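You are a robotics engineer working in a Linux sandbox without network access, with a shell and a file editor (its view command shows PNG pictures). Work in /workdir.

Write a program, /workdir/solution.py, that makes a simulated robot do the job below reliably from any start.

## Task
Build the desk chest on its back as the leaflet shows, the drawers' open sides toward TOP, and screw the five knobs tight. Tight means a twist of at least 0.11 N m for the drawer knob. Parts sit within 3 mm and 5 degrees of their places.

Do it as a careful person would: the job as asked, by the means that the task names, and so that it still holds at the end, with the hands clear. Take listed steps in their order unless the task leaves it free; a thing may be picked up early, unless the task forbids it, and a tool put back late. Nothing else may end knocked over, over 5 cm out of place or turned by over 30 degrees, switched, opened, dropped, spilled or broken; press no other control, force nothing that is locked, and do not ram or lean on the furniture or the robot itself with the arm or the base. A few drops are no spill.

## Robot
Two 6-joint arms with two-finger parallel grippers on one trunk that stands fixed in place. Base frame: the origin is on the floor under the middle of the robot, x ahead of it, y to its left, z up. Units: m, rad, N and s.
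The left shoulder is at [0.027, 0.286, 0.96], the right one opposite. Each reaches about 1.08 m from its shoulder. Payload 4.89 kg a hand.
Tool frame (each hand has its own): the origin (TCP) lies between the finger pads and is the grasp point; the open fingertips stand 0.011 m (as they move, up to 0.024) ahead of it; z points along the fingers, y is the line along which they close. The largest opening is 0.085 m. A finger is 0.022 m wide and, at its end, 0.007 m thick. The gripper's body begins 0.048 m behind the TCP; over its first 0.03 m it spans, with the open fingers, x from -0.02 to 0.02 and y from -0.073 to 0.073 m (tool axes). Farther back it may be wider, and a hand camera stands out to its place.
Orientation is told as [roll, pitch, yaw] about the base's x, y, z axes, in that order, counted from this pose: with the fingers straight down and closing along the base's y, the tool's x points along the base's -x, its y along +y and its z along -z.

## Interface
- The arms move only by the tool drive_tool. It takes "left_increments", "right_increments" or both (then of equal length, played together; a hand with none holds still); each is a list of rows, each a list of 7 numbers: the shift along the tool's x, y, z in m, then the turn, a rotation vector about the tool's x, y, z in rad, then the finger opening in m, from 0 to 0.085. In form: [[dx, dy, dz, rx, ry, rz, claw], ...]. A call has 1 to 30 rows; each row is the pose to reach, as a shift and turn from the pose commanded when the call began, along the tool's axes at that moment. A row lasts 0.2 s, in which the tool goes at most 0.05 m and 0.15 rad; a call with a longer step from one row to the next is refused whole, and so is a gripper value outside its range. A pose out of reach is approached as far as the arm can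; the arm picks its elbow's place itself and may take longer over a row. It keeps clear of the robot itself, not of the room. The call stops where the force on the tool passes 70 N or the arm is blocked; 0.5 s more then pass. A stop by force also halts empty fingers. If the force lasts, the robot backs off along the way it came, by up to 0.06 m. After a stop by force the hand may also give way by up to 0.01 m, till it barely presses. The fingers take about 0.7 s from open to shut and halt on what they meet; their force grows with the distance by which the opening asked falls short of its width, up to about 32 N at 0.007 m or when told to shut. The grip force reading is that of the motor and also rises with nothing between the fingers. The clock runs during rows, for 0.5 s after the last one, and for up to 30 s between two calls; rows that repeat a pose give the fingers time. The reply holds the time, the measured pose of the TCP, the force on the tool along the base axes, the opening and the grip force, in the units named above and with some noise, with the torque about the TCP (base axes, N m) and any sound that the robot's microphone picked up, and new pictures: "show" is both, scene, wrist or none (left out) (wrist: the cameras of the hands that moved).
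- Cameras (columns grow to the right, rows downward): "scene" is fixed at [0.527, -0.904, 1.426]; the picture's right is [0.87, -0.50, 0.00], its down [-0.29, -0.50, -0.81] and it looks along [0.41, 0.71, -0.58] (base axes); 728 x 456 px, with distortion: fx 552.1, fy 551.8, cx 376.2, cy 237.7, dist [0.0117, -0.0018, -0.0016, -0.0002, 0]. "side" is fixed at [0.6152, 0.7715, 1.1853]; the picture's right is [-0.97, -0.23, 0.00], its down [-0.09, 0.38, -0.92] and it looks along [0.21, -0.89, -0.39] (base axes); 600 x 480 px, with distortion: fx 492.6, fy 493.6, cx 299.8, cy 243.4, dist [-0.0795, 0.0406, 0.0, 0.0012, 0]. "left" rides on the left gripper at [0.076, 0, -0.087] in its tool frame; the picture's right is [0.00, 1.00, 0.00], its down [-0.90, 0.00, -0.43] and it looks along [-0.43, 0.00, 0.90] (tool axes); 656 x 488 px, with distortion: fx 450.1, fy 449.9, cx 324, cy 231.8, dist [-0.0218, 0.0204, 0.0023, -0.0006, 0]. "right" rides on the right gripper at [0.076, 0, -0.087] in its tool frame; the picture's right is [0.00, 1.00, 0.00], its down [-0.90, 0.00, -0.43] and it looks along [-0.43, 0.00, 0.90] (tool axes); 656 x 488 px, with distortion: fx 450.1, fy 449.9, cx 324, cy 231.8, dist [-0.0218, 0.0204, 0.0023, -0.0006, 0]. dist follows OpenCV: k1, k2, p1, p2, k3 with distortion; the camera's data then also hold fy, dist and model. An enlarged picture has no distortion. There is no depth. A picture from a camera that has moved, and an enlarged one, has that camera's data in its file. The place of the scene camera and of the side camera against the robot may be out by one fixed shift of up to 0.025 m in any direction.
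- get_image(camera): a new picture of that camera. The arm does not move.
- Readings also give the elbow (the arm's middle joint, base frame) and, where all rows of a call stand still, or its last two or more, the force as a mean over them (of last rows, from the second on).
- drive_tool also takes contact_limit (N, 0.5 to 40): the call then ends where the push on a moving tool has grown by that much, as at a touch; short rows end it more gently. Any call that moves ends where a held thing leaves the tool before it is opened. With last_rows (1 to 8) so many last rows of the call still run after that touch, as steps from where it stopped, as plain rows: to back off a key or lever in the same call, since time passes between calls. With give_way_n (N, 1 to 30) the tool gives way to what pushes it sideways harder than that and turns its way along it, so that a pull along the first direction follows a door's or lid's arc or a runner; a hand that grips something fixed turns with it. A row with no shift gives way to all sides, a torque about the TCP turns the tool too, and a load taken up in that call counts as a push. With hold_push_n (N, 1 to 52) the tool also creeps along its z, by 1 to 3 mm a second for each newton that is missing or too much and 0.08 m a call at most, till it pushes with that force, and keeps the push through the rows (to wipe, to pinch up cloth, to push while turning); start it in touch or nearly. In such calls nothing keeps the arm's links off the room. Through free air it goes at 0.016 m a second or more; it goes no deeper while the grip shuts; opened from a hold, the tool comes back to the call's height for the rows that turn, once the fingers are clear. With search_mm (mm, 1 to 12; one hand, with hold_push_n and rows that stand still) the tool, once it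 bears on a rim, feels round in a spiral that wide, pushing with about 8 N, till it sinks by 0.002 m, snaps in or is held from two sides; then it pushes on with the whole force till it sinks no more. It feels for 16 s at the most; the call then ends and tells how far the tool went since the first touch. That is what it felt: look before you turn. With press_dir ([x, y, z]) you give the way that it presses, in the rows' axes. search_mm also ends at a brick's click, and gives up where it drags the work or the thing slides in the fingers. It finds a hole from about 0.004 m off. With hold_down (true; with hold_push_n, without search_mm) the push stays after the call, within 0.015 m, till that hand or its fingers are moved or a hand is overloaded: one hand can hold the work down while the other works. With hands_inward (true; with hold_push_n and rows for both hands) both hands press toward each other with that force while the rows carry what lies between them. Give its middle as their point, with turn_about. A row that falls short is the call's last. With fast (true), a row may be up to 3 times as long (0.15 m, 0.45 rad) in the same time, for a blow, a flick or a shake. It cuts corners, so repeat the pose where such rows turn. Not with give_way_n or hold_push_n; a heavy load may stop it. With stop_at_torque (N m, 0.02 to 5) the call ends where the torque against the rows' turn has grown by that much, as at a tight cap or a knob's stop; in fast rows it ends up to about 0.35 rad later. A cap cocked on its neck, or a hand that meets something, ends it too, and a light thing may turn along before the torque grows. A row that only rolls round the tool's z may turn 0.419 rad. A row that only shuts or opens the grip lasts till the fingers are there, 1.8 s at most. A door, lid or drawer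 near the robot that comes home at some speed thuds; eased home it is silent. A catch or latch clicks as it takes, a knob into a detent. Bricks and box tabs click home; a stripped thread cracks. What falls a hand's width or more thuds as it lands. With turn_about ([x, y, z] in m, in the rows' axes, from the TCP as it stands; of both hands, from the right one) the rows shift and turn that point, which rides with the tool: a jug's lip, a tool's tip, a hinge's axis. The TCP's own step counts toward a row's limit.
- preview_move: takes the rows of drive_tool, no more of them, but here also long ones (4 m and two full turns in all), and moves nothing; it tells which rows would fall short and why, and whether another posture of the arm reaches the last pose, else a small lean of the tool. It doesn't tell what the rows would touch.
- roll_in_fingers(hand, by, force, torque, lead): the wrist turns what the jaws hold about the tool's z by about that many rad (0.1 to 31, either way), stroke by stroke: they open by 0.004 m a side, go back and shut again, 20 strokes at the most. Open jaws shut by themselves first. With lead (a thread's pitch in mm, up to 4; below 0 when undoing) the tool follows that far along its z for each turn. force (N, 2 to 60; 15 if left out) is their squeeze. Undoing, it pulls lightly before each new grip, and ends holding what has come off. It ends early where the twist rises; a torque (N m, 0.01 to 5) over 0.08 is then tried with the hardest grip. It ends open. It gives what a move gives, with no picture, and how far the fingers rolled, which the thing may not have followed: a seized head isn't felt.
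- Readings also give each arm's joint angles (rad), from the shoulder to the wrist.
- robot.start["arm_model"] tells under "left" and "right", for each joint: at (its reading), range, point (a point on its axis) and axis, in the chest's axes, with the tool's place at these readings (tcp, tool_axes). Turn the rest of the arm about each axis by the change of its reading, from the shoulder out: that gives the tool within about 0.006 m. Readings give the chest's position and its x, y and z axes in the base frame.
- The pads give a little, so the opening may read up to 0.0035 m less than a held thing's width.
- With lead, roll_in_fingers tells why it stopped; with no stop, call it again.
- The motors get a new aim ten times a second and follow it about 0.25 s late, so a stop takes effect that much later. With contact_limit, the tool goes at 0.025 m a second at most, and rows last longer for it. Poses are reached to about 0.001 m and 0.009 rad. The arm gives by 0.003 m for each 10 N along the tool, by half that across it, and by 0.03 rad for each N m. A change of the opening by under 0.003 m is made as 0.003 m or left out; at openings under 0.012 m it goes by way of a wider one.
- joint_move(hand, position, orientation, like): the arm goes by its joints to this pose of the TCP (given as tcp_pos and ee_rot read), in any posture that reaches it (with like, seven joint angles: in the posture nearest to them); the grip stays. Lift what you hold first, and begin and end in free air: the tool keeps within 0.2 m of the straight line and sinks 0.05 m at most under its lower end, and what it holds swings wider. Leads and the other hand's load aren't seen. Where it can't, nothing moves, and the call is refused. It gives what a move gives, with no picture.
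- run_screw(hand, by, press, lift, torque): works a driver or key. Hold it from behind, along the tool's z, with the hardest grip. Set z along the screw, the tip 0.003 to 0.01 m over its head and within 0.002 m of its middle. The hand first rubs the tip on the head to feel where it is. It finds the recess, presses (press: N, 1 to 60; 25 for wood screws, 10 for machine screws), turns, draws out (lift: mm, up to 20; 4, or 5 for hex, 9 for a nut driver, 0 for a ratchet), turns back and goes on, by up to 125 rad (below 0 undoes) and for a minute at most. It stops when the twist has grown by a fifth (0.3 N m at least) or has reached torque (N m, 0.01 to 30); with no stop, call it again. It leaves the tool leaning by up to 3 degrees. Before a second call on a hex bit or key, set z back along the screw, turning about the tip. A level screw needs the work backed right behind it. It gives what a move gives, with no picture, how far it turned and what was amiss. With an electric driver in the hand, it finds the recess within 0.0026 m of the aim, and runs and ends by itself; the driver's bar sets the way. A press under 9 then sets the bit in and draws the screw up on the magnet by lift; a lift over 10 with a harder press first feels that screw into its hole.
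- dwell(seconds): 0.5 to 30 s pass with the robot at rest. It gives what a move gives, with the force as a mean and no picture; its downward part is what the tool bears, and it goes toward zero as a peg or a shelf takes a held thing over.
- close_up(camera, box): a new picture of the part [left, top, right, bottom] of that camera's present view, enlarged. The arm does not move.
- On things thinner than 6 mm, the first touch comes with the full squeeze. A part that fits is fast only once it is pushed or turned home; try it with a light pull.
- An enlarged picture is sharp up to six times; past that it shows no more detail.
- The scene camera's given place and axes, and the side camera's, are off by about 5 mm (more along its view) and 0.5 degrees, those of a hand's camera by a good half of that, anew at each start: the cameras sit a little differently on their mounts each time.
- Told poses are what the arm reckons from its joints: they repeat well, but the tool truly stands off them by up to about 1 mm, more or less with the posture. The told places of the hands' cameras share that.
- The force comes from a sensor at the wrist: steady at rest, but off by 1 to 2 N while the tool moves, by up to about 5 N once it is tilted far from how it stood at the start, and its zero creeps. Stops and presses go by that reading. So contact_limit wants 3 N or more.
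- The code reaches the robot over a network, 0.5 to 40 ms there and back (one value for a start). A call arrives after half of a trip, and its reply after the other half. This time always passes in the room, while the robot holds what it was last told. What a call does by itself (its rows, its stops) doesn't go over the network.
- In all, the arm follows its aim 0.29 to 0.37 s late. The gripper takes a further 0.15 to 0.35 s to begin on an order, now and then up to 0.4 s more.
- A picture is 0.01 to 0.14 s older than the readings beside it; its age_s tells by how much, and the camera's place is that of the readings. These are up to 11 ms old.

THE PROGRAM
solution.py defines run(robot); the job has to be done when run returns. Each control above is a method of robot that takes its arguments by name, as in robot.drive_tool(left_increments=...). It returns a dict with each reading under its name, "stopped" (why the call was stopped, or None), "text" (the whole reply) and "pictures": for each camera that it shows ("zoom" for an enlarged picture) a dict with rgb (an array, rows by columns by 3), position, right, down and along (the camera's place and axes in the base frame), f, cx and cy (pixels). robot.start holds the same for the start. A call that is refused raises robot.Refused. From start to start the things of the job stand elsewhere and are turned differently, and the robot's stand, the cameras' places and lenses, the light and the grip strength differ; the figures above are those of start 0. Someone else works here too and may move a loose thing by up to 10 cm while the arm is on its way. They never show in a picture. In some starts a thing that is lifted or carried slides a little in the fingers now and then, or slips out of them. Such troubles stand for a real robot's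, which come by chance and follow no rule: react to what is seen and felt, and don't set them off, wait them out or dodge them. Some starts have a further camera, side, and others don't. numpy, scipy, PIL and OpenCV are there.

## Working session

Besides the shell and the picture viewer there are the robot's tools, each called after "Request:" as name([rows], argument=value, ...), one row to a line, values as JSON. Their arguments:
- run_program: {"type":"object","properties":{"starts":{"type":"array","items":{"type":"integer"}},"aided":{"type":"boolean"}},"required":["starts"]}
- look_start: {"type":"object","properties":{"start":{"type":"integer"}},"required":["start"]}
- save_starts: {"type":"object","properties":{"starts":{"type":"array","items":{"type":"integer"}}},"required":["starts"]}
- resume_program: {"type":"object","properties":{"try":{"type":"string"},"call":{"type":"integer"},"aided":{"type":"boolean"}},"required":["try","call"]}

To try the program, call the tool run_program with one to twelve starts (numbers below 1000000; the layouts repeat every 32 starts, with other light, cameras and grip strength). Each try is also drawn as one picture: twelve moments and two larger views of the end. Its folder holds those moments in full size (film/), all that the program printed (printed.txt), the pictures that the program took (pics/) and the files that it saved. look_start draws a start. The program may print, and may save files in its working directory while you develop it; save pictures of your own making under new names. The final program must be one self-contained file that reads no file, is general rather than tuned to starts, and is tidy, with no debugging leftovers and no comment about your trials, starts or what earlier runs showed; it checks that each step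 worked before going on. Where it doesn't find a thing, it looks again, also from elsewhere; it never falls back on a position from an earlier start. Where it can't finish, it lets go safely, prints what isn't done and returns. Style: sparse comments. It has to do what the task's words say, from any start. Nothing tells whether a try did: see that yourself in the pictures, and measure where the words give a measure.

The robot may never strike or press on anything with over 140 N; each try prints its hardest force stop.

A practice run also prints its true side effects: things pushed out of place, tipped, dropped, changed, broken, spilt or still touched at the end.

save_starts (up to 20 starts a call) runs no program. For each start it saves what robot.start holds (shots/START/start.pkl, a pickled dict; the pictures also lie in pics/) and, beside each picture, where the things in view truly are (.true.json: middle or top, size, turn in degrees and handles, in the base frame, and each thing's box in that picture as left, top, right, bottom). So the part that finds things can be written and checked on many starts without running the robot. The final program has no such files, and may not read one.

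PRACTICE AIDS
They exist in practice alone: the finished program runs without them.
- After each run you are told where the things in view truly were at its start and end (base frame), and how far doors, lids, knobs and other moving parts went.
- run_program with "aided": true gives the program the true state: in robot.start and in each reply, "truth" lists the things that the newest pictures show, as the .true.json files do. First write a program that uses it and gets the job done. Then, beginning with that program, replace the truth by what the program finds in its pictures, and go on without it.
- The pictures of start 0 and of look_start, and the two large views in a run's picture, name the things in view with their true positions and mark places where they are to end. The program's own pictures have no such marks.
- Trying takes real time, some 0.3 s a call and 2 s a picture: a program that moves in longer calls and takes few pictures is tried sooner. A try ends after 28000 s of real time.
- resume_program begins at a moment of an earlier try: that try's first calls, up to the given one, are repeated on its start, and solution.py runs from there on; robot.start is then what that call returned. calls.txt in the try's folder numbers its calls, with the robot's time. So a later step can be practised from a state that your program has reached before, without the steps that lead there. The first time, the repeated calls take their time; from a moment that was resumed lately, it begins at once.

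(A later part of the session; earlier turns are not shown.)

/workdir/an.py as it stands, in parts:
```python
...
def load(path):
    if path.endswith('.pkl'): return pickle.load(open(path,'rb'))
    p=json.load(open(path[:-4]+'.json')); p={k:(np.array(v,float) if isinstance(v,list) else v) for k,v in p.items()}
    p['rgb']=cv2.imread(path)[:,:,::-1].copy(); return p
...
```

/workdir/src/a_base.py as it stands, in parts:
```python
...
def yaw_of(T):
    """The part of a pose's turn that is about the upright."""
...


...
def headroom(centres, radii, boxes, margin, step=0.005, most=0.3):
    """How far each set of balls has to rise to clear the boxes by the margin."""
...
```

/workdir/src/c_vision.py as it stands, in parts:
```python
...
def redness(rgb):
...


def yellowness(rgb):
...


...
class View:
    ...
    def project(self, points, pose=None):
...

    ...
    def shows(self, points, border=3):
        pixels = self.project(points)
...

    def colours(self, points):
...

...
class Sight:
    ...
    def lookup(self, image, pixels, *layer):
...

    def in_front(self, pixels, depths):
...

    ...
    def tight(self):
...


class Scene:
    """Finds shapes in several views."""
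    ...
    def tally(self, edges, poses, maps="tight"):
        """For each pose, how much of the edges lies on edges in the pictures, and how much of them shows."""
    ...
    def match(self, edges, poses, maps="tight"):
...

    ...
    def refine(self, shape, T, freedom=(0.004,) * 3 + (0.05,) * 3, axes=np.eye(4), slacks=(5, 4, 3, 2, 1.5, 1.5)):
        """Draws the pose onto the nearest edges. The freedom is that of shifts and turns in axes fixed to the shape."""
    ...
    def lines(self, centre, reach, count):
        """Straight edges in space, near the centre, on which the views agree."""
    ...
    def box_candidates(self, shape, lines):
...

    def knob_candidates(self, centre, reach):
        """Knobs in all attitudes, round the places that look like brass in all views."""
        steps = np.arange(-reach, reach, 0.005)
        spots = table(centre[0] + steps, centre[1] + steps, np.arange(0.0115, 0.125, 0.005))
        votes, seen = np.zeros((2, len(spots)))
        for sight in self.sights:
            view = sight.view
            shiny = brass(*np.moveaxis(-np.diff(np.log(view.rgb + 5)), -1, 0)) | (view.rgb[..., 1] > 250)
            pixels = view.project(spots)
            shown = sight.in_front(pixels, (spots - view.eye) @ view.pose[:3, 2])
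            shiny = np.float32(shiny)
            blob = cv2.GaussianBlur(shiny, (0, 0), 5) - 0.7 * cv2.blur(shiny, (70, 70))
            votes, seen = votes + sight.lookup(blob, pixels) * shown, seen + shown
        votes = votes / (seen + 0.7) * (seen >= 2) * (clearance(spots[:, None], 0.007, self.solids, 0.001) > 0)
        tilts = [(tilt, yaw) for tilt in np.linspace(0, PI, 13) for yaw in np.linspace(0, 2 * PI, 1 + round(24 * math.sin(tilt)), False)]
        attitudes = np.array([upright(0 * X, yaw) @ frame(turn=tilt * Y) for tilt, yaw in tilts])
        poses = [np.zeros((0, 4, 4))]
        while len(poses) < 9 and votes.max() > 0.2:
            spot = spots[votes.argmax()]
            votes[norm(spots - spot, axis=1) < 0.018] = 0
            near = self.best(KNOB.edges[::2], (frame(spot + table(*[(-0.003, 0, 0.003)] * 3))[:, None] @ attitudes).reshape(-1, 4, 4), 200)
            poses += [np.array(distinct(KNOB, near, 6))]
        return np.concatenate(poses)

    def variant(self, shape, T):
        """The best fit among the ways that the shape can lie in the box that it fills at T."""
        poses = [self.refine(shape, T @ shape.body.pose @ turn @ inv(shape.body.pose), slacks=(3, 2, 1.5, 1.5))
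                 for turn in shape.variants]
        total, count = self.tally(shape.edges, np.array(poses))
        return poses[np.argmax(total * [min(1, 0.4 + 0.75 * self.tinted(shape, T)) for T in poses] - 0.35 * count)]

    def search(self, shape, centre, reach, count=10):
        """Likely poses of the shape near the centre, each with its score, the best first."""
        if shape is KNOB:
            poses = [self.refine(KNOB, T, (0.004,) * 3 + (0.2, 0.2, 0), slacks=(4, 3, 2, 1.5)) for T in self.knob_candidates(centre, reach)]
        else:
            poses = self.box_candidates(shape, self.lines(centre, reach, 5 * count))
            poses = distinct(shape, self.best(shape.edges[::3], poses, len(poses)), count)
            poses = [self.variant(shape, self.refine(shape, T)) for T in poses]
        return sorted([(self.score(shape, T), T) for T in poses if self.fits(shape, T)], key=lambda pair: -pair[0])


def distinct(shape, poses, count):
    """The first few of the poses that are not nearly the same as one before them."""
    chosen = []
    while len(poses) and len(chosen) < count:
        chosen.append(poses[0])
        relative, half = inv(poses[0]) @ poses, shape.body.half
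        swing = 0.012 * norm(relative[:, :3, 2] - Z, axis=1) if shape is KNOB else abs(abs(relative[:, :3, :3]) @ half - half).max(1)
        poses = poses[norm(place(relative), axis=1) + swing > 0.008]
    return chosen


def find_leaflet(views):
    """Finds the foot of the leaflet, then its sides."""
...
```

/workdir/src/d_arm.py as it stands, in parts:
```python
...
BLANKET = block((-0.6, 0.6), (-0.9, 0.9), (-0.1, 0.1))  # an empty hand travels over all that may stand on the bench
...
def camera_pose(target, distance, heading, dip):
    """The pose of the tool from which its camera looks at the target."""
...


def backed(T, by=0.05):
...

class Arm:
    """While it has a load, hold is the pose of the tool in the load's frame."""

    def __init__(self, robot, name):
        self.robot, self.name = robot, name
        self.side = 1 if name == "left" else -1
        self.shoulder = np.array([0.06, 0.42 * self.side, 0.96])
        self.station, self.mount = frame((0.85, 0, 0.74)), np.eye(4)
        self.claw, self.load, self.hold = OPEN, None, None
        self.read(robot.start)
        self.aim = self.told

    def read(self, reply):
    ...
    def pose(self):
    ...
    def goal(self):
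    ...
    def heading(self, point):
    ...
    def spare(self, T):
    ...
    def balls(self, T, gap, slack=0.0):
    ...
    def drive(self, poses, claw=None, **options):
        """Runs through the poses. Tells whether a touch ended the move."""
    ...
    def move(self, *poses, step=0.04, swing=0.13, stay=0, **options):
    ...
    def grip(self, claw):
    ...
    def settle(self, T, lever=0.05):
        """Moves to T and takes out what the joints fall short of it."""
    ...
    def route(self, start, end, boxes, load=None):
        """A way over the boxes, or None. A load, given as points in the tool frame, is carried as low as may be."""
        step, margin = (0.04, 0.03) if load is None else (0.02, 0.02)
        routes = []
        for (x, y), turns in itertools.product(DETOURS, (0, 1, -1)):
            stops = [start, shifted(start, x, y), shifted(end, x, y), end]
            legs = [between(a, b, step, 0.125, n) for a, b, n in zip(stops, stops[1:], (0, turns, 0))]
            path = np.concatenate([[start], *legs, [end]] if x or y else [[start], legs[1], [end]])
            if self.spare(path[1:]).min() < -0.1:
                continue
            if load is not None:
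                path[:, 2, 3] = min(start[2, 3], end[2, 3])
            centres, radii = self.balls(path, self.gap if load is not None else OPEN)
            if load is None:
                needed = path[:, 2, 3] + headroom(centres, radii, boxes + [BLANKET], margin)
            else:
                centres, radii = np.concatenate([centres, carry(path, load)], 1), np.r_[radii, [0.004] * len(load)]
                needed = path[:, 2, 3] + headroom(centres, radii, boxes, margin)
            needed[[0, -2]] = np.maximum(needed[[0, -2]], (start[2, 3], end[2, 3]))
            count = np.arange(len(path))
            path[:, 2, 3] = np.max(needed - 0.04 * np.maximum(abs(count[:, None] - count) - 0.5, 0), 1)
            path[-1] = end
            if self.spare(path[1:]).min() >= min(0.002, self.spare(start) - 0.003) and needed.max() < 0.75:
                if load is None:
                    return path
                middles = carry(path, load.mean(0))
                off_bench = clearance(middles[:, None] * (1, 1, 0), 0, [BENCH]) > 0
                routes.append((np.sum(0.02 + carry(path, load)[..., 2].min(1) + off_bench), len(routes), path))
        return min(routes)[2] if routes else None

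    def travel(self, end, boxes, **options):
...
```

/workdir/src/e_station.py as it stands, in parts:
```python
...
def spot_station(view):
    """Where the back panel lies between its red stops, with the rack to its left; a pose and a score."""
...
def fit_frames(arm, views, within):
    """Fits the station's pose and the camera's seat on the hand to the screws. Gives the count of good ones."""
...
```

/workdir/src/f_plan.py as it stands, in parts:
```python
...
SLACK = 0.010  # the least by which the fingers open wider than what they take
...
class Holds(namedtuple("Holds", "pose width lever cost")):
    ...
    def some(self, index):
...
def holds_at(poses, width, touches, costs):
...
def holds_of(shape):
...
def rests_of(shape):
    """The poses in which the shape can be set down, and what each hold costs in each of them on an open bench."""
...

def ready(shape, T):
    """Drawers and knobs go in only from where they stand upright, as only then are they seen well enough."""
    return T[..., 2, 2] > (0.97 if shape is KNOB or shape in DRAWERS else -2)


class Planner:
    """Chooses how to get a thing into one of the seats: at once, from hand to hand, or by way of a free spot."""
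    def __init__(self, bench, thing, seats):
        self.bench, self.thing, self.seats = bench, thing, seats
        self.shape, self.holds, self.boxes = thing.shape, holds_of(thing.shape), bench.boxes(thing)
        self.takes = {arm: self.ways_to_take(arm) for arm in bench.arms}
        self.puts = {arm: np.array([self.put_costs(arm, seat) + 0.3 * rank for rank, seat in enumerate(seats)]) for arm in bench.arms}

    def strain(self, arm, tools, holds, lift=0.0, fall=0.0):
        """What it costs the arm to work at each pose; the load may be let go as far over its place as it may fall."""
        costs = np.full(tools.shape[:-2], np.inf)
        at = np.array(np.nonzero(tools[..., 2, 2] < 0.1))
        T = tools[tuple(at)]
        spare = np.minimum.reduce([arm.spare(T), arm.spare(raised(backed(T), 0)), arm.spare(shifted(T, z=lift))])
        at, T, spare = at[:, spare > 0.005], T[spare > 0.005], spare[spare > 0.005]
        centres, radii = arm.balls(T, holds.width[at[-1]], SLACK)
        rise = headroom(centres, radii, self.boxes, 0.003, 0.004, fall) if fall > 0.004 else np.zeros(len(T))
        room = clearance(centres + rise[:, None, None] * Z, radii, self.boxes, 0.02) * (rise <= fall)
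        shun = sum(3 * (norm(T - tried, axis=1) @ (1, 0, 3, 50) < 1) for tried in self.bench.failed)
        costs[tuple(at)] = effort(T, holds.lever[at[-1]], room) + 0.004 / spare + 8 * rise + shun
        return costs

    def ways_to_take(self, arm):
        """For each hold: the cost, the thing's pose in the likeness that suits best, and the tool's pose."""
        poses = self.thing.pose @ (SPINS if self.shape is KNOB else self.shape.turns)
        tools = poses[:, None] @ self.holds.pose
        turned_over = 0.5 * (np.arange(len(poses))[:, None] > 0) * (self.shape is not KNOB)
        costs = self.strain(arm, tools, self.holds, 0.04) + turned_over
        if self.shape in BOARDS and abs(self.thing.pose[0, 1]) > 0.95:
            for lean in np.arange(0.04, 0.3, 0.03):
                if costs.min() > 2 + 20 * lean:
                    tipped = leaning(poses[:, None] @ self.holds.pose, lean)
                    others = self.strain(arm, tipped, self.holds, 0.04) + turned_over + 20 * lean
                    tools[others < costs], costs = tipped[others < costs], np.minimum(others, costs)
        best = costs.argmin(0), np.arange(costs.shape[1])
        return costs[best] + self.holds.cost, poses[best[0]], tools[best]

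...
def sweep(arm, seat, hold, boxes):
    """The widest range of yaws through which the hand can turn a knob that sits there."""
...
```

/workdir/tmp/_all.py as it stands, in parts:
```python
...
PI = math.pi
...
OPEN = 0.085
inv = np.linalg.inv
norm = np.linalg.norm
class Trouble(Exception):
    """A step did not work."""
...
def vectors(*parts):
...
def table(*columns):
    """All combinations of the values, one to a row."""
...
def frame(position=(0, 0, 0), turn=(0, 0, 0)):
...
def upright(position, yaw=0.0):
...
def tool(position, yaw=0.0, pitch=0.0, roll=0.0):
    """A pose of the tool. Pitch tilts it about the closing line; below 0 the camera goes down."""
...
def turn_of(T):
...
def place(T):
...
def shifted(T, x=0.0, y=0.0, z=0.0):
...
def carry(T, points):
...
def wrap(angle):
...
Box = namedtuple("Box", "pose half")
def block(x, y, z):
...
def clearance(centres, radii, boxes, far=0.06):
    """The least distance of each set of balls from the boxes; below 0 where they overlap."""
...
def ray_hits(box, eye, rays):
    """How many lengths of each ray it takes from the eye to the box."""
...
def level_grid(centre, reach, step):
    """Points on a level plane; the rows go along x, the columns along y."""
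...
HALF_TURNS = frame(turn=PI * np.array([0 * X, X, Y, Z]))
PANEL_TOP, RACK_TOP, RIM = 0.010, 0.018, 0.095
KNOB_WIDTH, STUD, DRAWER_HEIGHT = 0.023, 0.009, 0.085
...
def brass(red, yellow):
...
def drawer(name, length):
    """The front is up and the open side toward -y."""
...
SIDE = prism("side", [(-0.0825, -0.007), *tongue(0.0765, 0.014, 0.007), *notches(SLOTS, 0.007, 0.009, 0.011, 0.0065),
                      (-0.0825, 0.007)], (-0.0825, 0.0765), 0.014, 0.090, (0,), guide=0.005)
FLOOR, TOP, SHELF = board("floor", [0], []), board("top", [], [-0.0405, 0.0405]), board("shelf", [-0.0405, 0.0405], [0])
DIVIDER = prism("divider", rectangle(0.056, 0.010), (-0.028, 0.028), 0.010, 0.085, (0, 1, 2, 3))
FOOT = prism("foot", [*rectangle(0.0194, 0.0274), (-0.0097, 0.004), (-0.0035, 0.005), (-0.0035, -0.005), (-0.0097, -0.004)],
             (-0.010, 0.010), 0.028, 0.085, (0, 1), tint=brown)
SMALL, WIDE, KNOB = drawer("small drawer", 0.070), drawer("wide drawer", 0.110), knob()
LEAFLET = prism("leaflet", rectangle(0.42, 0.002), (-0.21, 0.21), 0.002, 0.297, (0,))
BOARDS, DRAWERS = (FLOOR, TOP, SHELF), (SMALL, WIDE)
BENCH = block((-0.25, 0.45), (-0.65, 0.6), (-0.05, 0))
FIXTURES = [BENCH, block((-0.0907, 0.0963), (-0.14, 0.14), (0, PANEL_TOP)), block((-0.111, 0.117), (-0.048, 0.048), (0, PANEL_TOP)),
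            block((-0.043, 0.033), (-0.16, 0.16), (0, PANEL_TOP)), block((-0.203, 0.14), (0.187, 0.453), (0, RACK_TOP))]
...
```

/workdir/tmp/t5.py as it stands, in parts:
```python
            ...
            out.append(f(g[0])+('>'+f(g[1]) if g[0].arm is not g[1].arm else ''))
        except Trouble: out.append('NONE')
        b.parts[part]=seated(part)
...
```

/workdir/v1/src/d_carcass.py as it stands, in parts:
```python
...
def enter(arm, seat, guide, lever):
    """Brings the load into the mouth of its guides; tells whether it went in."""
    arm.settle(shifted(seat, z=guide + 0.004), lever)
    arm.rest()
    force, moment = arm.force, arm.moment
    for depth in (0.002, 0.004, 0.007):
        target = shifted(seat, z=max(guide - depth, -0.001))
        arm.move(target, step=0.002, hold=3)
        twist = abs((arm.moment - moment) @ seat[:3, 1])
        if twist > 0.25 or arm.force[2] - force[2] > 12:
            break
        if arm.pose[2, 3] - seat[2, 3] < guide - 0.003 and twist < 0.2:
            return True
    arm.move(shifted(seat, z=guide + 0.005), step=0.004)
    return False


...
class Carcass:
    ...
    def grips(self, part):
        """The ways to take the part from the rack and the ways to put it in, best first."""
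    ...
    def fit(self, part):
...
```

```bash
cd /workdir; python3 - <<'P'
s=open('src/f_plan.py').read()
a=s.index('    def strain(self'); b=s.index('    def ways_to_take')
body=s[a:b]
s=s[:a]+s[b:]
body='\n'.join(l[4:] if l.startswith('    ') else l for l in body.split('\n'))
body=body.replace('def strain(self, arm, tools, holds, lift','def strain(arm, tools, holds, boxes, lift').replace('self.boxes','boxes').replace('self.bench.failed','arm.failed')
s=s.replace('def ready(shape, T):',body.rstrip()+'\n\n\ndef ready(shape, T):')
import re
s=s.replace('self.strain(arm, tools, self.holds, ','strain(arm, tools, self.holds, self.boxes, ').replace('self.strain(arm, tipped, self.holds, ','strain(arm, tipped, self.holds, self.boxes, ')
s=re.sub(r'self\.strain\((\w+), (.*?), holds\.some\((\w+)\)',r'strain(\1, \2, holds.some(\3), self.boxes',s)
open('src/f_plan.py','w').write(s)
s=open('src/d_arm.py').read()
s=s.replace('self.claw, self.load, self.hold = OPEN, None, None','self.claw, self.load, self.hold, self.failed = OPEN, None, None, []')
s=s.replace('(0.02, 0.02)','(0.02, 0.025)')
s=s.replace('"""While it has a load, hold is the pose of the tool in the load\'s frame."""','"""Hold is the pose of the tool in the frame of its load; failed lists poses at which a step did not work."""')
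open('src/d_arm.py','w').write(s)

s=open('src/c_vision.py').read()
a=s.index('    def knob_candidates'); b=s.index('    def variant(')
s=s[:a]+'''    def standing_drawers(self, shape, centre, reach):
        """Places where a brown front of that size lies at the height of a standing drawer."""
        step, (length, width, height) = 0.002, shape.body.half
        grid = level_grid((*centre[:2], DRAWER_HEIGHT - 0.002), reach, step)
        total, seen = np.zeros((2,) + grid.shape[:2], np.float32)
        for sight in self.sights:
            rgb, shown = sight.view.colours(grid), sight.view.shows(grid)
            total += np.clip((redness(rgb) - 0.6 * yellowness(rgb)) / 0.08, -0.2, 1) * shown
            seen += shown
        yaws, scores = np.arange(0, PI, PI / 36), []
        for yaw in yaws:
            x, y, _ = abs(np.moveaxis(carry(upright(0 * Z, -yaw), level_grid(0 * Z, 0.075, step)), -1, 0))
            beyond = np.maximum(x - length, y - width)
            rim, ring = (beyond > -0.010) & (beyond < -0.001), (beyond > 0.003) & (beyond < 0.011)
            parts = [(0.5, beyond < 0), (0.5, rim), (-0.5, ring & (x > length)), (-0.5, ring & (y > width))]
            scores.append(cv2.filter2D(total / np.maximum(seen, 1), -1, sum(weight * mask / mask.sum() for weight, mask in parts)))
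        spots, yaws = grid.reshape(-1, 3) * (1, 1, 0) + height * Z, yaws[np.argmax(scores, 0)].ravel()
        return [upright(spots[k], yaws[k]) for k in peaks((np.max(scores, 0) * (seen > 0)).ravel(), spots, 0.3, 0.05)]

    def brass_spots(self, centre, reach, top=0.125):
        """Places that look like brass in all views."""
        x, y = (np.arange(-r, r + 0.001, 0.005) for r in np.broadcast_to(reach, 2))
        spots = table(centre[0] + x, centre[1] + y, np.arange(0.0115, top, 0.005))
        votes, seen = np.zeros((2, len(spots)))
        for sight in self.sights:
            view = sight.view
            shiny = np.float32(brass(*np.moveaxis(-np.diff(np.log(view.rgb + 5)), -1, 0)) | (view.rgb[..., 1] > 250))
            pixels = view.project(spots)
            shown = sight.in_front(pixels, (spots - view.eye) @ view.pose[:3, 2])
            blob = cv2.GaussianBlur(shiny, (0, 0), 5) - 0.7 * cv2.blur(shiny, (70, 70))
            votes, seen = votes + sight.lookup(blob, pixels) * shown, seen + shown
        votes = votes / (seen + 0.7) * (clearance(spots[:, None], 0.007, self.solids, 0.001) > 0)
        return spots[list(itertools.islice(peaks(votes, spots, 0.2, 0.018), 10))]

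    def knob_at(self, spot):
        """The pose of a knob near the spot: standing, on its head or lying, unless it is clearly none of these."""
        fits, shifts = [], frame(spot + table(*[(-0.003, 0, 0.003)] * 3))[:, None]
        for tilts, give in ((0,), 0), ((PI,), 0), ((1.33,), 0), (np.arange(1, 12) * PI / 12, 0.2):
            attitudes = [upright(0 * Z, yaw) @ frame(turn=tilt * Y) for tilt in tilts
                         for yaw in np.linspace(0, 2 * PI, 1 + round(24 * math.sin(tilt)), False)]
            for T in distinct(KNOB, self.best(KNOB.edges[::2], (shifts @ attitudes).reshape(-1, 4, 4), 100), 3):
                freedom = (0.004,) * 3 + (give, give, 0.2 * (len(attitudes) > 1))
                T = self.refine(KNOB, T, freedom, level_axes(T), (4, 3, 2, 1.5))
                fits.append((self.score(KNOB, T) - 0.3 * give, T))
        T = max(fits, key=lambda fit: fit[0])[1]
        return T @ upright(0 * Z, math.atan2(T[2, 1], T[2, 0]))

'''+s[b:]
a=s.index('    def search(self'); b=s.index('def distinct(')
s=s[:a]+'''    def open_side(self, shape, T):
        """Counts the views that show a standing drawer open toward its -y, less those that show it open toward its +y."""
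        votes, (length, width, top) = 0, shape.body.half
        middle, under = np.linspace(-1, 1, 15) * (length - 0.012), top - np.linspace(0.014, 0.022, 5)
        for sight in self.sights:
            eye = carry(inv(T), sight.view.eye)
            side, rim = np.sign(eye[1]), length - np.array([0.002, 0.003])
            patches = [carry(T, table(x, side * width, z)) for x, z in
                       ((middle, under), (middle, top - np.array([0.004, 0.005, 0.006])), (rim, under), (-rim, under))]
            points = np.concatenate(patches)
            if abs(eye[1]) > 0.3 * norm(eye) and sight.in_front(sight.view.project(points), (points - sight.view.eye) @ sight.view.pose[:3, 2]).all():
                inside, front, *rims = (math.log(np.median(sight.view.colours(patch)[:, 1]) + 5) for patch in patches)
                votes -= side * (inside - min(rims) < -0.3 and inside - front < 0.75)
                votes += side * (inside - min(rims) > -0.12 and inside - front > 0.8)
        return votes

    def ranked(self, shape, poses):
        return sorted([(self.score(shape, T), T) for T in poses if self.fits(shape, T)], key=lambda pair: -pair[0])

    def search(self, shape, centre, reach, count=10):
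        """Likely poses of the shape near the centre, each with its score, the best first."""
        if shape is KNOB:
            return self.ranked(KNOB, map(self.knob_at, self.brass_spots(centre, reach)))
        poses = self.box_candidates(shape, self.lines(centre, reach, 5 * count))
        poses = distinct(shape, self.best(shape.edges[::3], poses, len(poses)), count)
        return self.ranked(shape, [self.variant(shape, self.refine(shape, T)) for T in poses])


def level_axes(T):
    """Axes in the frame of T that are those of the station."""
    return inv(T) @ frame(place(T))


def peaks(scores, places, least, apart):
    scores = scores.copy()
    while scores.max() > least:
        best = scores.argmax()
        yield best
        scores[norm(places - places[best], axis=-1) < apart] = least


'''+s[b:]
open('src/c_vision.py','w').write(s)
P
cat > src/g_bench.py <<'P'


# ---------------------------------------------------------------- what is where

class Seat:
    def __init__(self, name, shape, x, y, yaw=0.0, turn=0):
        self.name, self.shape = name, shape
        self.pose = upright((x, y, RIM + shape.height / 2 * (1 if shape is KNOB else -1)), yaw) @ HALF_TURNS[turn]


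class Thing:
    """While it is lost, its pose only tells where to begin the search."""

    def __init__(self, seats, pose, lost=False):
        self.shape, self.seats, self.pose, self.lost, self.seat = seats[0].shape, seats, pose, lost, None


CELLS = [(WIDE, 0.026, 0.061), (WIDE, 0.026, -0.061), (SMALL, -0.037, 0.081), (SMALL, -0.037, 0), (SMALL, -0.037, -0.081)]
STEPS = [
    [Seat("right side", SIDE, 0, -0.1235), Seat("left side", SIDE, 0, 0.1235, turn=1)],
    [Seat("floor", FLOOR, 0.0575, 0, PI / 2), Seat("top", TOP, -0.0685, 0, PI / 2), Seat("shelf", SHELF, -0.0055, 0, PI / 2)],
    [Seat("right divider", DIVIDER, -0.037, -0.0405), Seat("left divider", DIVIDER, -0.037, 0.0405),
     Seat("lower divider", DIVIDER, 0.026, 0)],
    [Seat("right foot", FOOT, 0.0865, -0.1235), Seat("left foot", FOOT, 0.0865, 0.1235)],
    [Seat(f"drawer {k}", shape, x, y, -PI / 2) for k, (shape, x, y) in enumerate(CELLS, 1)],
    [Seat(f"knob {k}", KNOB, x, y) for k, (_, x, y) in enumerate(CELLS, 1)],
]
RACK_SLOTS = [(-0.1095, 0.365), (-0.1095, 0.420), (0.011, 0.320), (0.061, 0.320), (0.111, 0.320),
              (-0.064, 0.206), (-0.064, 0.258), (-0.064, 0.310), (-0.159, 0.225), (-0.159, 0.295)]
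LOOSE_AREA = np.array([0.03, -0.22, 0]), (0.3, 0.42)
SURVEY = [(-0.08, -0.05, 0.3, 1.3), (0.08, -0.15, 0.5, 1.25), (-0.02, -0.42, 0, 1.3), (0.12, -0.42, -0.3, 1.1), (0, -0.25, -0.7, 1.15)]
ROUND = [(0, 1.45), (-0.55, 0.9), (-1.1, 1.2), (0, 0.85), (0.55, 1.15), (1.1, 0.9), (1.5, 1.25)]
WALL = block((0.36, 0.45), (-0.9, 0.9), (0, 0.8))


class Bench:
    """The two arms, and what is known to stand on the bench."""

    def __init__(self, robot):
        self.arms = self.left, self.right = Arm(robot, "left"), Arm(robot, "right")
        self.parked, self.leaflet, self.things = None, None, []
        for seat, (x, y) in zip(itertools.chain(*STEPS), RACK_SLOTS):
            self.things.append(Thing([seat], frame((x, y, 0.004 + seat.shape.height / 2) - place(seat.pose)) @ seat.pose))
        for step in STEPS[-2:]:
            self.things += [Thing([other for other in step if other.shape is seat.shape], frame(LOOSE_AREA[0]), True) for seat in step]

    def known(self, but=None):
        things = [(thing.shape, thing.pose) for thing in self.things if not thing.lost and thing is not but]
        return things + ([] if self.leaflet is None else [(LEAFLET, self.leaflet)])

    def boxes(self, but=None):
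        unseen = [block((0.14, 0.4), (-0.65, 0.6), (0, 0.26))] if self.leaflet is None else []
        return FIXTURES + [WALL] + unseen + [box for shape, T in self.known(but) for box in shape.boxes(T)]

    def lost(self):
        return sorted((thing for thing in self.things if thing.lost), key=lambda thing: -norm(thing.shape.body.half))

    def free_spots(self, thing, rest):
        """Poses on the open bench for a thing that lies as in rest, and what each costs."""
        x, y, yaw = table(np.arange(-0.2, 0.11, 0.025), np.arange(-0.56, 0.56, 0.04), np.arange(8) * PI / 4).T
        poses = upright(vectors(x, y, 0), yaw) @ rest
        points = carry(poses, thing.shape.core)
        room = clearance(points, 0.004, self.boxes(thing)[1:], 0.07)
        inside = np.min(BENCH.half[:2] - abs(points[..., :2] - place(BENCH.pose)[:2]), (1, 2))
        way = sum(norm(place(poses) - place(T), axis=1) for T in (thing.pose, thing.pose, thing.seats[0].pose))
        free = (room > 0.012) & (inside > 0.04)
        return poses[free], 0.015 / room[free] + (0.1 if thing.shape is KNOB else 0.03) / inside[free] + 0.5 * way[free]

    def park(self, arm):
        spot = carry(inv(arm.station), arm.shoulder + (0.45, 0.05 * arm.side, 0.08))
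        arm.travel(tool(spot, arm.heading(spot)), self.boxes())

    def clear_for(self, arm):
        other = self.left if arm is self.right else self.right
        if other is not self.parked:
            self.park(other)
        self.parked = other
        return arm

    def nearer(self, point):
        return self.clear_for(min(self.arms, key=lambda arm: norm(point - arm.base) + 0.1 * (arm is self.parked)))

    def look(self, arm, target, distance, swing, dip, screens=()):
        """Takes a picture from about the wanted direction, or from the nearest one in reach that the screens leave open."""
        tries = table((0, 0.3, -0.3, 0.6, -0.6, 1, -1), (0, -0.15, 0.15, -0.3, 0.3, -0.45), (0, 0.05, 0.1, 0.2, 0.3))
        poses = np.array([camera_pose(target, distance + extra, arm.heading(target) + swing + aside, dip + steeper)
                          for aside, steeper, extra in tries])
        rays = carry(poses, (0.076, 0, -0.087)) - target
        costs = abs(tries) @ (1, 2, 4) + 1.5 * np.any([ray_hits(box, target, rays) < 1 for box in screens], 0)
        boxes = self.boxes()
        able = (arm.spare(poses) > 0.015) & (arm.room(poses, OPEN, boxes + [BLANKET], far=0.04) > 0.03)
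        for T in poses[able][np.argsort(costs[able], kind="stable")]:
            if arm.route(arm.goal, T, boxes) is not None:
                arm.travel(T, boxes, claw=OPEN, stay=2)
                return arm.look()
        raise Trouble(f"the {arm.name} camera cannot see {np.round(target, 3)}")

    def look_round(self, centre, distance, sides, thing=None):
        arm = self.nearer(centre)
        screens = [box for shape, T in self.known(thing) for box in shape.boxes(T)] if thing else ()
        return [self.look(arm, centre, distance, swing, dip, screens) for swing, dip in sides]

    def locate_station(self, arm):
        """Finds the station, then measures it and the hand's camera from many sides. Gives the views."""
        self.clear_for(arm)
        for y in (0, 0.15, -0.15, 0.3, -0.3):
            score, found = spot_station(self.look(arm, y * Y, 0.6, -arm.heading(y * Y), 1.15))
            if score > 0.5:
                arm.station = arm.station @ found
                break
        else:
            raise Trouble("the back panel is not to be seen")
        views, good, middle = [], 0, np.array([-0.02, 0.04 + 0.06 * arm.side, PANEL_TOP])
        for farther in (0, 0.04):
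            for swing, dip, distance in ((0, 1.1, 0.36), (0.6, 0.85, 0.42), (1.2, 1.25, 0.3), (0.5, 1.5, 0.28), (-0.1, 0.8, 0.36),
                                         (-0.5, 1.45, 0.4), (-1.2, 1.2, 0.3), (-0.7, 0.9, 0.34)):
                views.append(self.look(arm, middle, distance + farther, swing, dip))
                good = fit_frames(arm, views, 0.015 if good < 10 else 0.008)
            if fit_frames(arm, views, 0.004) >= 28:
                return views
        raise Trouble("the screws of the jig are not to be seen")

    def check(self, thing, views):
        """Fits a thing's pose anew. If the views show that it is not there, it counts as lost."""
        scene, shape = Scene(views, self.known(thing)), thing.shape
        if scene.tally(shape.edges, thing.pose)[1] > 0.08:
            T = scene.knob_at(place(thing.pose)) if shape is KNOB and not thing.seat else scene.refine(shape, thing.pose)
            thing.lost = scene.score(shape, T) < 0.4
            if thing.seat and (thing.lost or not sits(T, thing.seat)):
                thing.seat = None
            if not thing.lost and not thing.seat:
                thing.pose = T
        return not thing.lost

    def study(self, thing):
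        """Looks closely at a thing before it is taken; for a drawer, until its open side is clear."""
        shape, views = thing.shape, []
        target = place(thing.pose) + 0.6 * (abs(thing.pose[2, :3]) @ shape.body.half) * Z
        ahead = self.nearer(target).heading(target)
        first = np.clip(wrap(2 * (math.atan2(thing.pose[1, 1], thing.pose[0, 1]) - ahead)) / 2, -0.9, 0.9)
        distance = 0.2 + norm(shape.body.half)
        for sides in [(first, 0.9), (first - math.copysign(1, first), 1.1)], [(first, 0.7)], [(1.2, 0.8)], [(-1.2, 0.8)]:
            views += self.look_round(target, distance, sides, thing)
            if not self.check(thing, views):
                raise Trouble(f"a {shape.name} is no longer where it was")
            if shape not in DRAWERS or not ready(shape, thing.pose):
                return
            scene = Scene(views, self.known(thing))
            votes = scene.open_side(shape, thing.pose)
            if abs(votes) >= 2:
                thing.pose = scene.refine(shape, thing.pose @ HALF_TURNS[0 if votes > 0 else 3])
                return
        thing.pose = scene.variant(shape, thing.pose)

    def survey(self):
        """Looks over the loose drawers and knobs, and finds those that stand on the bench."""
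        arm = self.clear_for(self.right)
        views = [self.look(arm, np.array([x, y, 0]), 0.5, heading - arm.heading((x, y)), dip) for x, y, heading, dip in SURVEY]
        for thing in self.things[len(RACK_SLOTS):]:
            if not thing.lost and not thing.seat:
                self.check(thing, views)
        for shape in (WIDE, SMALL, KNOB):
            missing, scene = [thing for thing in self.lost() if thing.shape is shape], Scene(views, self.known())
            if missing:
                if shape is KNOB:
                    poses = map(scene.knob_at, scene.brass_spots(*LOOSE_AREA, 0.02))
                else:
                    poses = [scene.variant(shape, scene.refine(shape, T)) for T in scene.standing_drawers(shape, *LOOSE_AREA)]
                for thing, (score, T) in zip(missing, scene.ranked(shape, poses)):
                    if score > 0.45 and Scene([], self.known()).fits(shape, T):
                        thing.pose, thing.lost = T, False

    def search(self, views, centre):
        """Searches the views for what is lost, and makes sure of it from close by."""
        for thing in self.lost():
            for score, T in Scene(views, self.known()).search(thing.shape, centre, 0.17)[:1]:
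                if score > 0.35:
                    size = norm(thing.shape.body.half)
                    scene = Scene(self.look_round(place(T), 0.2 + size, ROUND[::2], thing), self.known())
                    score, T = max([(scene.score(thing.shape, T), T)] + scene.search(thing.shape, place(T), 0.03 + size), key=lambda pair: pair[0])
                    if score > 0.48:
                        thing.pose, thing.lost = T, False

    def review(self, centre):
        """Looks at a place from many sides, checks what should be there and searches for what is lost."""
        centre = np.array([*centre[:2], 0.03])
        views = self.look_round(centre, 0.38, ROUND)
        self.search(views, centre)
        near = [thing for thing in self.things if not thing.lost and norm(place(thing.pose) - centre) < 0.25]
        if not all([self.check(thing, views) for thing in near]):
            self.search(views, centre)

    def find_lost(self):
        """Searches the whole bench, beginning where the thing was last seen."""
        if any(thing.shape is KNOB or thing.shape in DRAWERS for thing in self.lost()):
            self.survey()
        for thing in self.lost():
            centres = table((-0.12, 0.1), np.arange(-0.5, 0.51, 0.2), 0)
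            for centre in [place(thing.pose), *sorted(centres, key=lambda centre: norm(centre - place(thing.pose)))]:
                if thing.lost:
                    self.review(centre)


def sits(T, seat):
    """Whether a thing at T is home."""
    miss = inv(seat.pose) @ T
    swing = math.acos(min(1, miss[2, 2])) if seat.shape is KNOB else norm(turn_of(miss))
    return norm(place(miss)) < 0.003 and swing < (0.3 if seat.shape is KNOB else 0.07)
P
cat > src/h_moves.py <<'P'


# ---------------------------------------------------------------- taking and putting

NUDGES = np.array([(0, 0), (1.5, 0), (-1.5, 0), (0, 1.5), (0, -1.5), (1.5, 1.5), (-1.5, -1.5), (1.5, -1.5), (-1.5, 1.5),
                   (3, 0), (-3, 0), (0, 3), (0, -3)]) / 1000


def in_pads(T):
    """The part of a small move that is left once the pads have centred and squared what is between them."""
    return frame(place(T) * (1, 0, 1), turn_of(T) * Y)


def squeeze_in(arm, T):
    """Gets the fingers round a thing as wide as they open: one goes down beside it and pushes, then the other follows."""
    def at(aside, short, roll):
        return T @ frame((0, aside - OPEN / 2, 0.011 - short), roll * X) @ frame((0, OPEN / 2, -0.011))

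    arm.move(at(-0.003, 0.03, -0.08))
    if arm.move(at(-0.003, 0.006, -0.08), step=0.005, contact_limit=8):
        return True
    arm.move(at(0.002, 0.006, -0.08), step=0.001)
    arm.move(at(0.0036, 0.006, 0), swing=0.01, stay=2)
    return arm.move(at(0.0036, 0, 0), step=0.001, contact_limit=12)


def close_on(arm, thing, grip, T):
    """Goes in with open fingers and grips."""
    opening = arm.claw
    arm.move(backed(T))
    touched = squeeze_in(arm, T) if grip.width > OPEN - SLACK else arm.move(T, step=0.005, contact_limit=10)
    miss = inv(T) @ arm.pose
    if not touched or miss[2, 3] > -0.003:
        if touched:
            arm.move(shifted(arm.goal, z=0.001))
            miss = inv(T) @ arm.pose
        arm.grip(0)
        if -0.004 < arm.gap - grip.width < 0.003:
            arm.load, arm.hold = thing, grip.hold @ in_pads(miss)
            return
        arm.grip(opening)
    arm.move(backed(arm.goal), step=0.01)
    raise Trouble(f"the fingers did not get hold of a {thing.shape.name}")


def opening_at(arm, T, width, boxes):
    return min(OPEN, width + next((slack for slack in (0.02, 0.015) if arm.room(T, width, boxes, slack) > 0.003), SLACK))


def take(bench, thing, grip):
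    arm, shape = bench.clear_for(grip.arm), thing.shape
    arm.travel(backed(grip.tool), bench.boxes(), claw=opening_at(arm, grip.tool, grip.width, bench.boxes(thing)), stay=2)
    scene = Scene([arm.look()], bench.known(thing))
    freedom = (0.0003, 0.0003, 0, 0, 0, 0 if shape is KNOB else 0.005)
    seen = scene.refine(shape, grip.pose, freedom, level_axes(grip.pose), (8, 6, 4, 3, 2))
    if scene.tally(shape.edges, seen)[1] > 0.04 and scene.score(shape, seen) < 0.25:
        thing.lost = True
        raise Trouble(f"a {shape.name} is no longer where it was")
    close_on(arm, thing, grip, seen @ inv(grip.pose) @ grip.tool)
    regard(bench, arm, first=True)
    if arm.move(shifted(arm.goal, z=0.018), step=0.005, contact_limit=35):
        arm.move(shifted(arm.goal, z=-0.002))
        let_go(bench, arm)
        raise Trouble(f"a {shape.name} is stuck")


def regard(bench, arm, first=False):
    """Sees how the load sits in the fingers, in case it has slid."""
    shape, scene = arm.load.shape, Scene([arm.look()], bench.known(arm.load))
    x, z, turn = table(np.arange(-4, 5) * 0.002, np.arange(-2, 14) * 0.0015, np.arange(-12, 13) * 0.02).T
    poses = arm.pose @ frame(vectors(x, 0, z), vectors(0, turn, 0)) @ inv(arm.hold)
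    fits = [scene.refine(shape, T, (0.002, 0, 0.002, 0, 0.03, 0), arm.hold) for T in [arm.pose @ inv(arm.hold), *scene.best(shape.edges[::2], poses, 3)]]
    scores = [scene.match(shape.edges, T) - 0.08 * (k > 0) for k, T in enumerate(fits)]
    hold = inv(fits[np.argmax(scores)]) @ arm.pose
    moved = inv(arm.hold) @ hold
    if not first and max(scores) > 0.4 and (norm(place(moved)) > 0.002 or norm(turn_of(moved)) * norm(shape.body.half) > 0.002):
        arm.hold = hold
    return hold, max(scores)


def let_go(bench, arm):
    thing, arm.load = arm.load, None
    thing.pose = arm.pose @ inv(arm.hold)
    arm.grip(opening_at(arm, arm.pose, arm.gap + 0.002, bench.boxes(thing)))
    arm.move(backed(arm.goal), step=0.012)


def bring(bench, arm, T):
    """Carries the load to a little over T."""
    arm.travel(shifted(T, z=0.025) @ arm.hold, bench.boxes(arm.load), stay=2)
    regard(bench, arm)


def set_down(bench, arm, T):
    bring(bench, arm, T)
    arm.move(shifted(T, z=0.008) @ arm.hold, step=0.01)
    arm.move(shifted(T, z=-0.008) @ arm.hold, step=0.003, contact_limit=4)
    let_go(bench, arm)


def unload(bench, arm):
    """Sets the load down on the best free spot, however it is held."""
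    holds, options = holds_at(arm.hold[None], arm.gap, place(arm.hold)[None], 0), []
    for rest in rests_of(arm.load.shape)[0]:
        poses, costs = bench.free_spots(arm.load, rest)
        costs = costs + strain(arm, poses[:, None] @ holds.pose, holds, bench.boxes(arm.load))[:, 0]
        options += [(costs.min(), poses[costs.argmin()])] if len(costs) else []
    set_down(bench, arm, min(options, key=lambda option: option[0])[1])


def hand_over(bench, giver, grip, meeting):
    thing, taker = giver.load, grip.arm
    bring(bench, giver, shifted(meeting, z=-0.025))
    giver.settle(meeting @ giver.hold, 0.12)
    thing.pose = giver.pose @ inv(giver.hold)
    bench.parked = None
    centres, radii = giver.balls(giver.pose, giver.gap)
    boxes = bench.boxes() + [Box(frame(centre), np.full(3, 0.7 * radius)) for centre, radius in zip(centres, radii)]
    taker.travel(backed(thing.pose @ grip.hold), boxes, claw=min(OPEN, grip.width + 0.025))
    close_on(taker, thing, grip, thing.pose @ grip.hold)
    let_go(bench, giver)
    bench.clear_for(taker)


def enter(arm, T, guide, lever):
    """Brings the load into the mouth of its guides; tells whether it went in."""
    arm.settle(shifted(T, z=guide + 0.004), lever)
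    arm.rest()
    force, moment = arm.force, arm.moment
    for depth in (0.002, 0.004, 0.007):
        arm.move(shifted(T, z=max(guide - depth, -0.001)), step=0.002, stay=3)
        twist = norm((arm.moment - moment)[:2])
        if twist > 0.25 or arm.force[2] - force[2] > 12:
            break
        if arm.pose[2, 3] - T[2, 3] < guide - 0.003 and twist < 0.2:
            return True
    arm.move(shifted(T, z=guide + 0.005), step=0.004)
    return False


def slide(arm, T, press):
    """Pushes the load down its guides, yielding to them sideways; tells whether it got to T."""
    for limit in (10, 14, 18):
        drift = place(arm.pose) - place(arm.goal)
        T = shifted(T, *drift[:2] * (abs(drift[:2]) > 0.0007))
        arm.move(shifted(T, z=-press), step=0.005, contact_limit=limit)
        left = arm.pose[2, 3] - T[2, 3]
        arm.move(shifted(T, z=left + 0.001))
        if left < 0.0025:
            return True
    return False


def put_in(bench, arm, seat):
    """Slides the load into its seat. Where the fingers have no room, it glides the last bit by itself."""
    thing, guide = arm.load, seat.shape.guide
    bring(bench, arm, shifted(seat.pose, z=guide))
    for attempt, (x, y) in enumerate(NUDGES):
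        if attempt % 4 == 1:
            regard(bench, arm)
        T = shifted(seat.pose, x, y) @ arm.hold
        if enter(arm, T, guide, norm(seat.shape.body.half[:2])):
            early, = headroom(*arm.balls(T[None], arm.gap, SLACK), bench.boxes(thing), 0.003, 0.001, guide / 2)
            if slide(arm, shifted(T, z=early), 0 if early else 0.005):
                let_go(bench, arm)
                return
            arm.move(shifted(arm.goal, z=T[2, 3] + guide + 0.01 - arm.goal[2, 3]), step=0.005, contact_limit=35)
            raise Trouble(f"the {seat.name} jams")
    raise Trouble(f"the {seat.name} does not go in")
P
cat > src/i_knobs.py <<'P'


# ---------------------------------------------------------------- the knobs

LEAD = 0.001
LOOSE = KNOB_WIDTH + SLACK
TIGHT = 0.19  # N m, well over the 0.11 asked for, as the wrist's reading is noisy


def find_stud(view, front, within=0.004):
    """The foot of a grey stud near that point of a drawer's front, if one shows."""
    step = 0.00025
    grid = level_grid(front + STUD / 2 * Z, within + 0.009, step)
    if not view.shows(grid[::8, ::8]).all():
        return None
    rgb = view.colours(grid)
    warmth = (rgb[..., 0] - rgb[..., 2]) / (rgb[..., 0] + rgb[..., 2] + 10)
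    sight = front - view.eye
    lean, at = sight[:2] / sight[2] * STUD / 2, level_grid(0 * Z, 0.009, step)[..., :2]
    radius = norm(at - np.clip(at @ lean / (lean @ lean + 1e-12), -1, 1)[..., None] * lean, axis=-1)
    stud, ring = radius < 0.0029, (radius > 0.0031) & (radius < 0.005)
    scores = cv2.filter2D(warmth, -1, (ring / ring.sum() - stud / stud.sum()).astype(np.float32))
    scores[norm((grid - front)[..., :2], axis=-1) > within] = 0
    return grid[np.unravel_index(scores.argmax(), scores.shape)] - STUD / 2 * Z if scores.max() > 0.1 else None


def locate_stud(bench, arm, seat):
    """Where the middle of the knob will be."""
    front, found = place(seat.pose) - KNOB.height / 2 * Z, []
    for swing in (-0.5, 0.5, 0, 1, -1):
        stud = find_stud(bench.look(arm, front, 0.22, swing, 1.15), front)
        found += [] if stud is None else [stud]
        if len(found) == 2:
            return np.mean(found, 0) + KNOB.height / 2 * Z
    raise Trouble("a drawer's stud is not to be seen")


def set_on(bench, arm, home):
    """Feels the drawer's front with the knob, then lowers the knob until it sinks over the stud."""
    beside = shifted(home, y=-0.017)
    bring(bench, arm, shifted(beside, z=0.003))
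    arm.move(shifted(beside, z=0.007) @ arm.hold, step=0.01)
    if not arm.move(shifted(beside, z=-0.008) @ arm.hold, step=0.002, contact_limit=5):
        raise Trouble("a knob does not touch the drawer")
    arm.hold = shifted(arm.hold, z=(arm.pose @ inv(arm.hold))[2, 3] - home[2, 3])
    arm.move(*(shifted(T, z=STUD + 0.008) @ arm.hold for T in (beside, home)), step=0.01, stay=2)
    scene, knob = Scene([arm.look()], bench.known(arm.load)), arm.pose @ inv(arm.hold)
    seen = scene.refine(KNOB, knob, (0.002, 0, 0, 0, 0, 0), slacks=(12, 8, 5, 3, 2))
    if scene.match(KNOB.edges, seen) > 0.3:
        arm.hold = inv(seen) @ arm.pose
    for x, y in NUDGES * 0.8:
        top = shifted(home, x, y, STUD)
        arm.settle(shifted(top, z=0.004) @ arm.hold)
        arm.move(shifted(top, z=-0.0045) @ arm.hold, step=0.0012, stay=3)
        if (arm.pose @ inv(arm.hold))[2, 3] < top[2, 3] - 0.0015:
            return
        arm.move(shifted(top, z=0.005) @ arm.hold)
    raise Trouble("a knob does not find its stud")


def twist(arm):
    """The torque about the upright, as a mean of several readings."""
    readings = []
    for _ in range(3):
        arm.rest(3)
        readings.append(arm.moment[2])
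    return np.mean(readings)


def tighten(arm, pose_at, yaw):
    """With the fingers round the seated knob, turns it in small steps until it bears enough torque."""
    free = twist(arm)
    arm.grip(0)
    for step in range(1, 16):
        arm.drive([pose_at(yaw - 0.035 * step)] * 3)
        if abs(arm.moment[2] - free) > TIGHT + 0.02 and abs(twist(arm) - free) > TIGHT:
            return True
    return False


def screw(arm, home, usual_hold, low, high):
    """Turns the knob down stroke by stroke between the two yaws, and tight."""
    x, y, start = place(arm.pose @ inv(arm.hold))
    turn = 0.0

    def pose_at(yaw, ahead=0.0):
        return upright((x, y, max(home[2, 3], start - (turn + ahead) * LEAD / 2 / PI) - 0.001), yaw) @ arm.hold

    def yaw_now():
        return (low + high) / 2 + wrap(yaw_of(arm.pose @ inv(arm.hold)) - (low + high) / 2)

    def arc(start, end, swing):
        return np.linspace(start, end, 2 + int(abs(end - start) / swing))[1:]

    while turn < 55 and abs(arm.gap - KNOB_WIDTH) < 0.003:
        first = yaw_now()
        yaws = arc(first, low, 0.14 if turn + first - low < 33 else 0.1)
        stopped = arm.drive([pose_at(yaw, first - yaw) for yaw in yaws], stop_at_torque=0.18)
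        last = yaw_now()
        turn += max(first - last, 0.3)
        arm.hold = usual_hold
        back = [arm.goal] + [shifted(pose_at(yaw), z=0.001) for yaw in arc(last, high, 0.3)]
        arm.drive(back + back[-1:] * 3, claw=[LOOSE] * (len(back) + 2) + [LOOSE if stopped else 0], fast=True)
        if stopped and tighten(arm, pose_at, high):
            return
    raise Trouble("a knob does not get tight")


def screw_on(bench, thing, plan):
    arm = bench.clear_for(plan.take.arm)
    low, high = sweep(arm, plan.seat.pose, plan.take.hold, bench.boxes(thing))
    home = upright(locate_stud(bench, arm, plan.seat), high)
    take(bench, thing, plan.take)
    set_on(bench, arm, home)
    try:
        screw(arm, home, plan.take.hold, low, high)
    finally:
        let_go(bench, arm)
P
cat > src/j_job.py <<'P'


# ---------------------------------------------------------------- the job

class Job:
    def __init__(self, robot):
        self.bench = Bench(robot)

    def open_seats(self):
        return [seat for step in STEPS for seat in step if not any(thing.seat is seat for thing in self.bench.things)]

    def get_bearings(self):
        views = [view for arm in self.bench.arms for view in self.bench.locate_station(arm)]
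        self.bench.leaflet = find_leaflet(views)
        self.bench.find_lost()

    def in_the_way(self, thing, seats):
        """A stray thing that lies on this one or over its seats."""
        poses = shifted(np.array([seat.pose for seat in seats])[:, None], z=np.arange(0, 0.1, 0.01)).reshape(-1, 4, 4)
        points = carry(np.r_[poses, shifted(thing.pose, z=np.array([0.006, 0.015]))], thing.shape.core)
        strays = [other for other in self.bench.things if not (other is thing or other.seat or other.lost)]
        return next((other for other in sorted(strays, key=lambda other: -other.pose[2, 3])
                     if clearance(points, 0, other.shape.boxes(other.pose)).min() < 0), None)

    def carry_out(self, thing, plan):
        bench = self.bench
        try:
            if plan.seat and thing.shape is KNOB:
                screw_on(bench, thing, plan)
            else:
                take(bench, thing, plan.take)
                if plan.meeting is not None:
                    hand_over(bench, plan.take.arm, plan.put, plan.meeting)
                put_in(bench, plan.put.arm, plan.seat) if plan.seat else set_down(bench, plan.put.arm, plan.put.pose)
        except Dropped:
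            raise
        except Trouble:
            plan.take.arm.failed.append(plan.take.tool)
            raise
        if plan.seat:
            thing.seat, thing.pose = plan.seat, plan.seat.pose
            target = place(thing.pose) * (1, 1, 0) + RIM * Z
            bench.check(thing, bench.look_round(target, 0.2 + norm(thing.shape.body.half), [(-0.5, 1.0), (0.5, 1.0)]))
            if not thing.seat:
                raise Trouble(f"the {plan.seat.name} is not home")

    def advance(self):
        """Makes one move toward filling a seat of the first step that is not finished."""
        bench, waiting = self.bench, self.open_seats()
        seats = next(seats for step in STEPS if (seats := [seat for seat in step if seat in waiting]))
        things = [thing for thing in bench.things if not thing.seat and not thing.lost and set(thing.seats) & set(seats)]
        if seats[0].shape is KNOB or seats[0].shape in DRAWERS:
            things.sort(key=lambda thing: norm(place(thing.pose)[:2]))
        for thing in things:
            self.focus = thing
            own = [seat for seat in thing.seats if seat in seats][:1 if thing.shape is KNOB else 5]
            stray = self.in_the_way(thing, own)
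            if stray:
                self.focus, thing, own = stray, stray, [seat for seat in stray.seats if seat in waiting]
            bench.study(thing)
            plan = Planner(bench, thing, own).best(aside=bool(stray))
            if plan:
                return self.carry_out(thing, plan)
        raise Trouble(f"there is no way to get at the {seats[0].name}")

    def free_hands(self):
        """Sets down what the hands still hold."""
        for arm in self.bench.arms:
            thing = arm.load
            if thing and arm.gap > 0.003:
                try:
                    unload(self.bench, arm)
                except Trouble:
                    pass
            if arm.load:
                let_go(self.bench, arm)
                thing.lost = True

    def work(self):
        self.get_bearings()
        for _ in range(90):
            if not self.open_seats():
                return
            try:
                self.advance()
            except Trouble as trouble:
                print("Trouble:", trouble)
                self.free_hands()
                self.bench.review(place(self.focus.pose))
                self.bench.find_lost()


def run(robot):
    job = Job(robot)
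    try:
        job.work()
    except Trouble as trouble:
        print("Stopped:", trouble)
        job.free_hands()
    for arm in job.bench.arms:
        job.bench.park(arm)
    missing = [seat.name for seat in job.open_seats()]
    print("Not done: " + ", ".join(missing) if missing else "The chest is built and its knobs are tight.")
P
cat > tmp/p1.py <<'P'
exec(open('/workdir/tl.py').read())
import json
OS={0:(0.899,-0.1),5:(0.899,-0.05),1:(0.849,-0.1),2:(0.849,-0.05),6:(0.849,0),9:(0.849,0.05)}
for sh in (SIDE,FLOOR,DIVIDER,FOOT,SMALL,WIDE,KNOB):
    t=time.time(); h=holds_of(sh); r=rests_of(sh); print(sh.name,len(h.cost),dict(zip(*np.unique(h.width.round(3),return_counts=True))),len(r[0]),'%.1fs'%(time.time()-t))
P
python3 tmp/p1.py; python3 -m pyflakes tmp/_all.py
```

```text
side 5780 {np.float64(0.014): np.int64(5780)} 4 0.1s
floor 14680 {np.float64(0.012): np.int64(5780), np.float64(0.085): np.int64(8900)} 4 0.3s
divider 29560 {np.float64(0.01): np.int64(10276), np.float64(0.056): np.int64(8932), np.float64(0.085): np.int64(10352)} 6 0.6s
foot 44792 {np.float64(0.02): np.int64(12176), np.float64(0.028): np.int64(14440), np.float64(0.085): np.int64(18176)} 6 0.9s
small drawer 29137 {np.float64(0.005): np.int64(2676), np.float64(0.006): np.int64(384), np.float64(0.01): np.int64(508), np.float64(0.05): np.int64(7235), np.float64(0.07): np.int64(9278), np.float64(0.085): np.int64(9056)} 5 1.6s
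wide drawer 18194 {np.float64(0.005): np.int64(3332), np.float64(0.006): np.int64(384), np.float64(0.01): np.int64(1092), np.float64(0.05): np.int64(5418), np.float64(0.085): np.int64(7968)} 5 0.9s
knob 945 {np.float64(0.023): np.int64(945)} 6 0.0s
python3.13: No module named pyflakes
```

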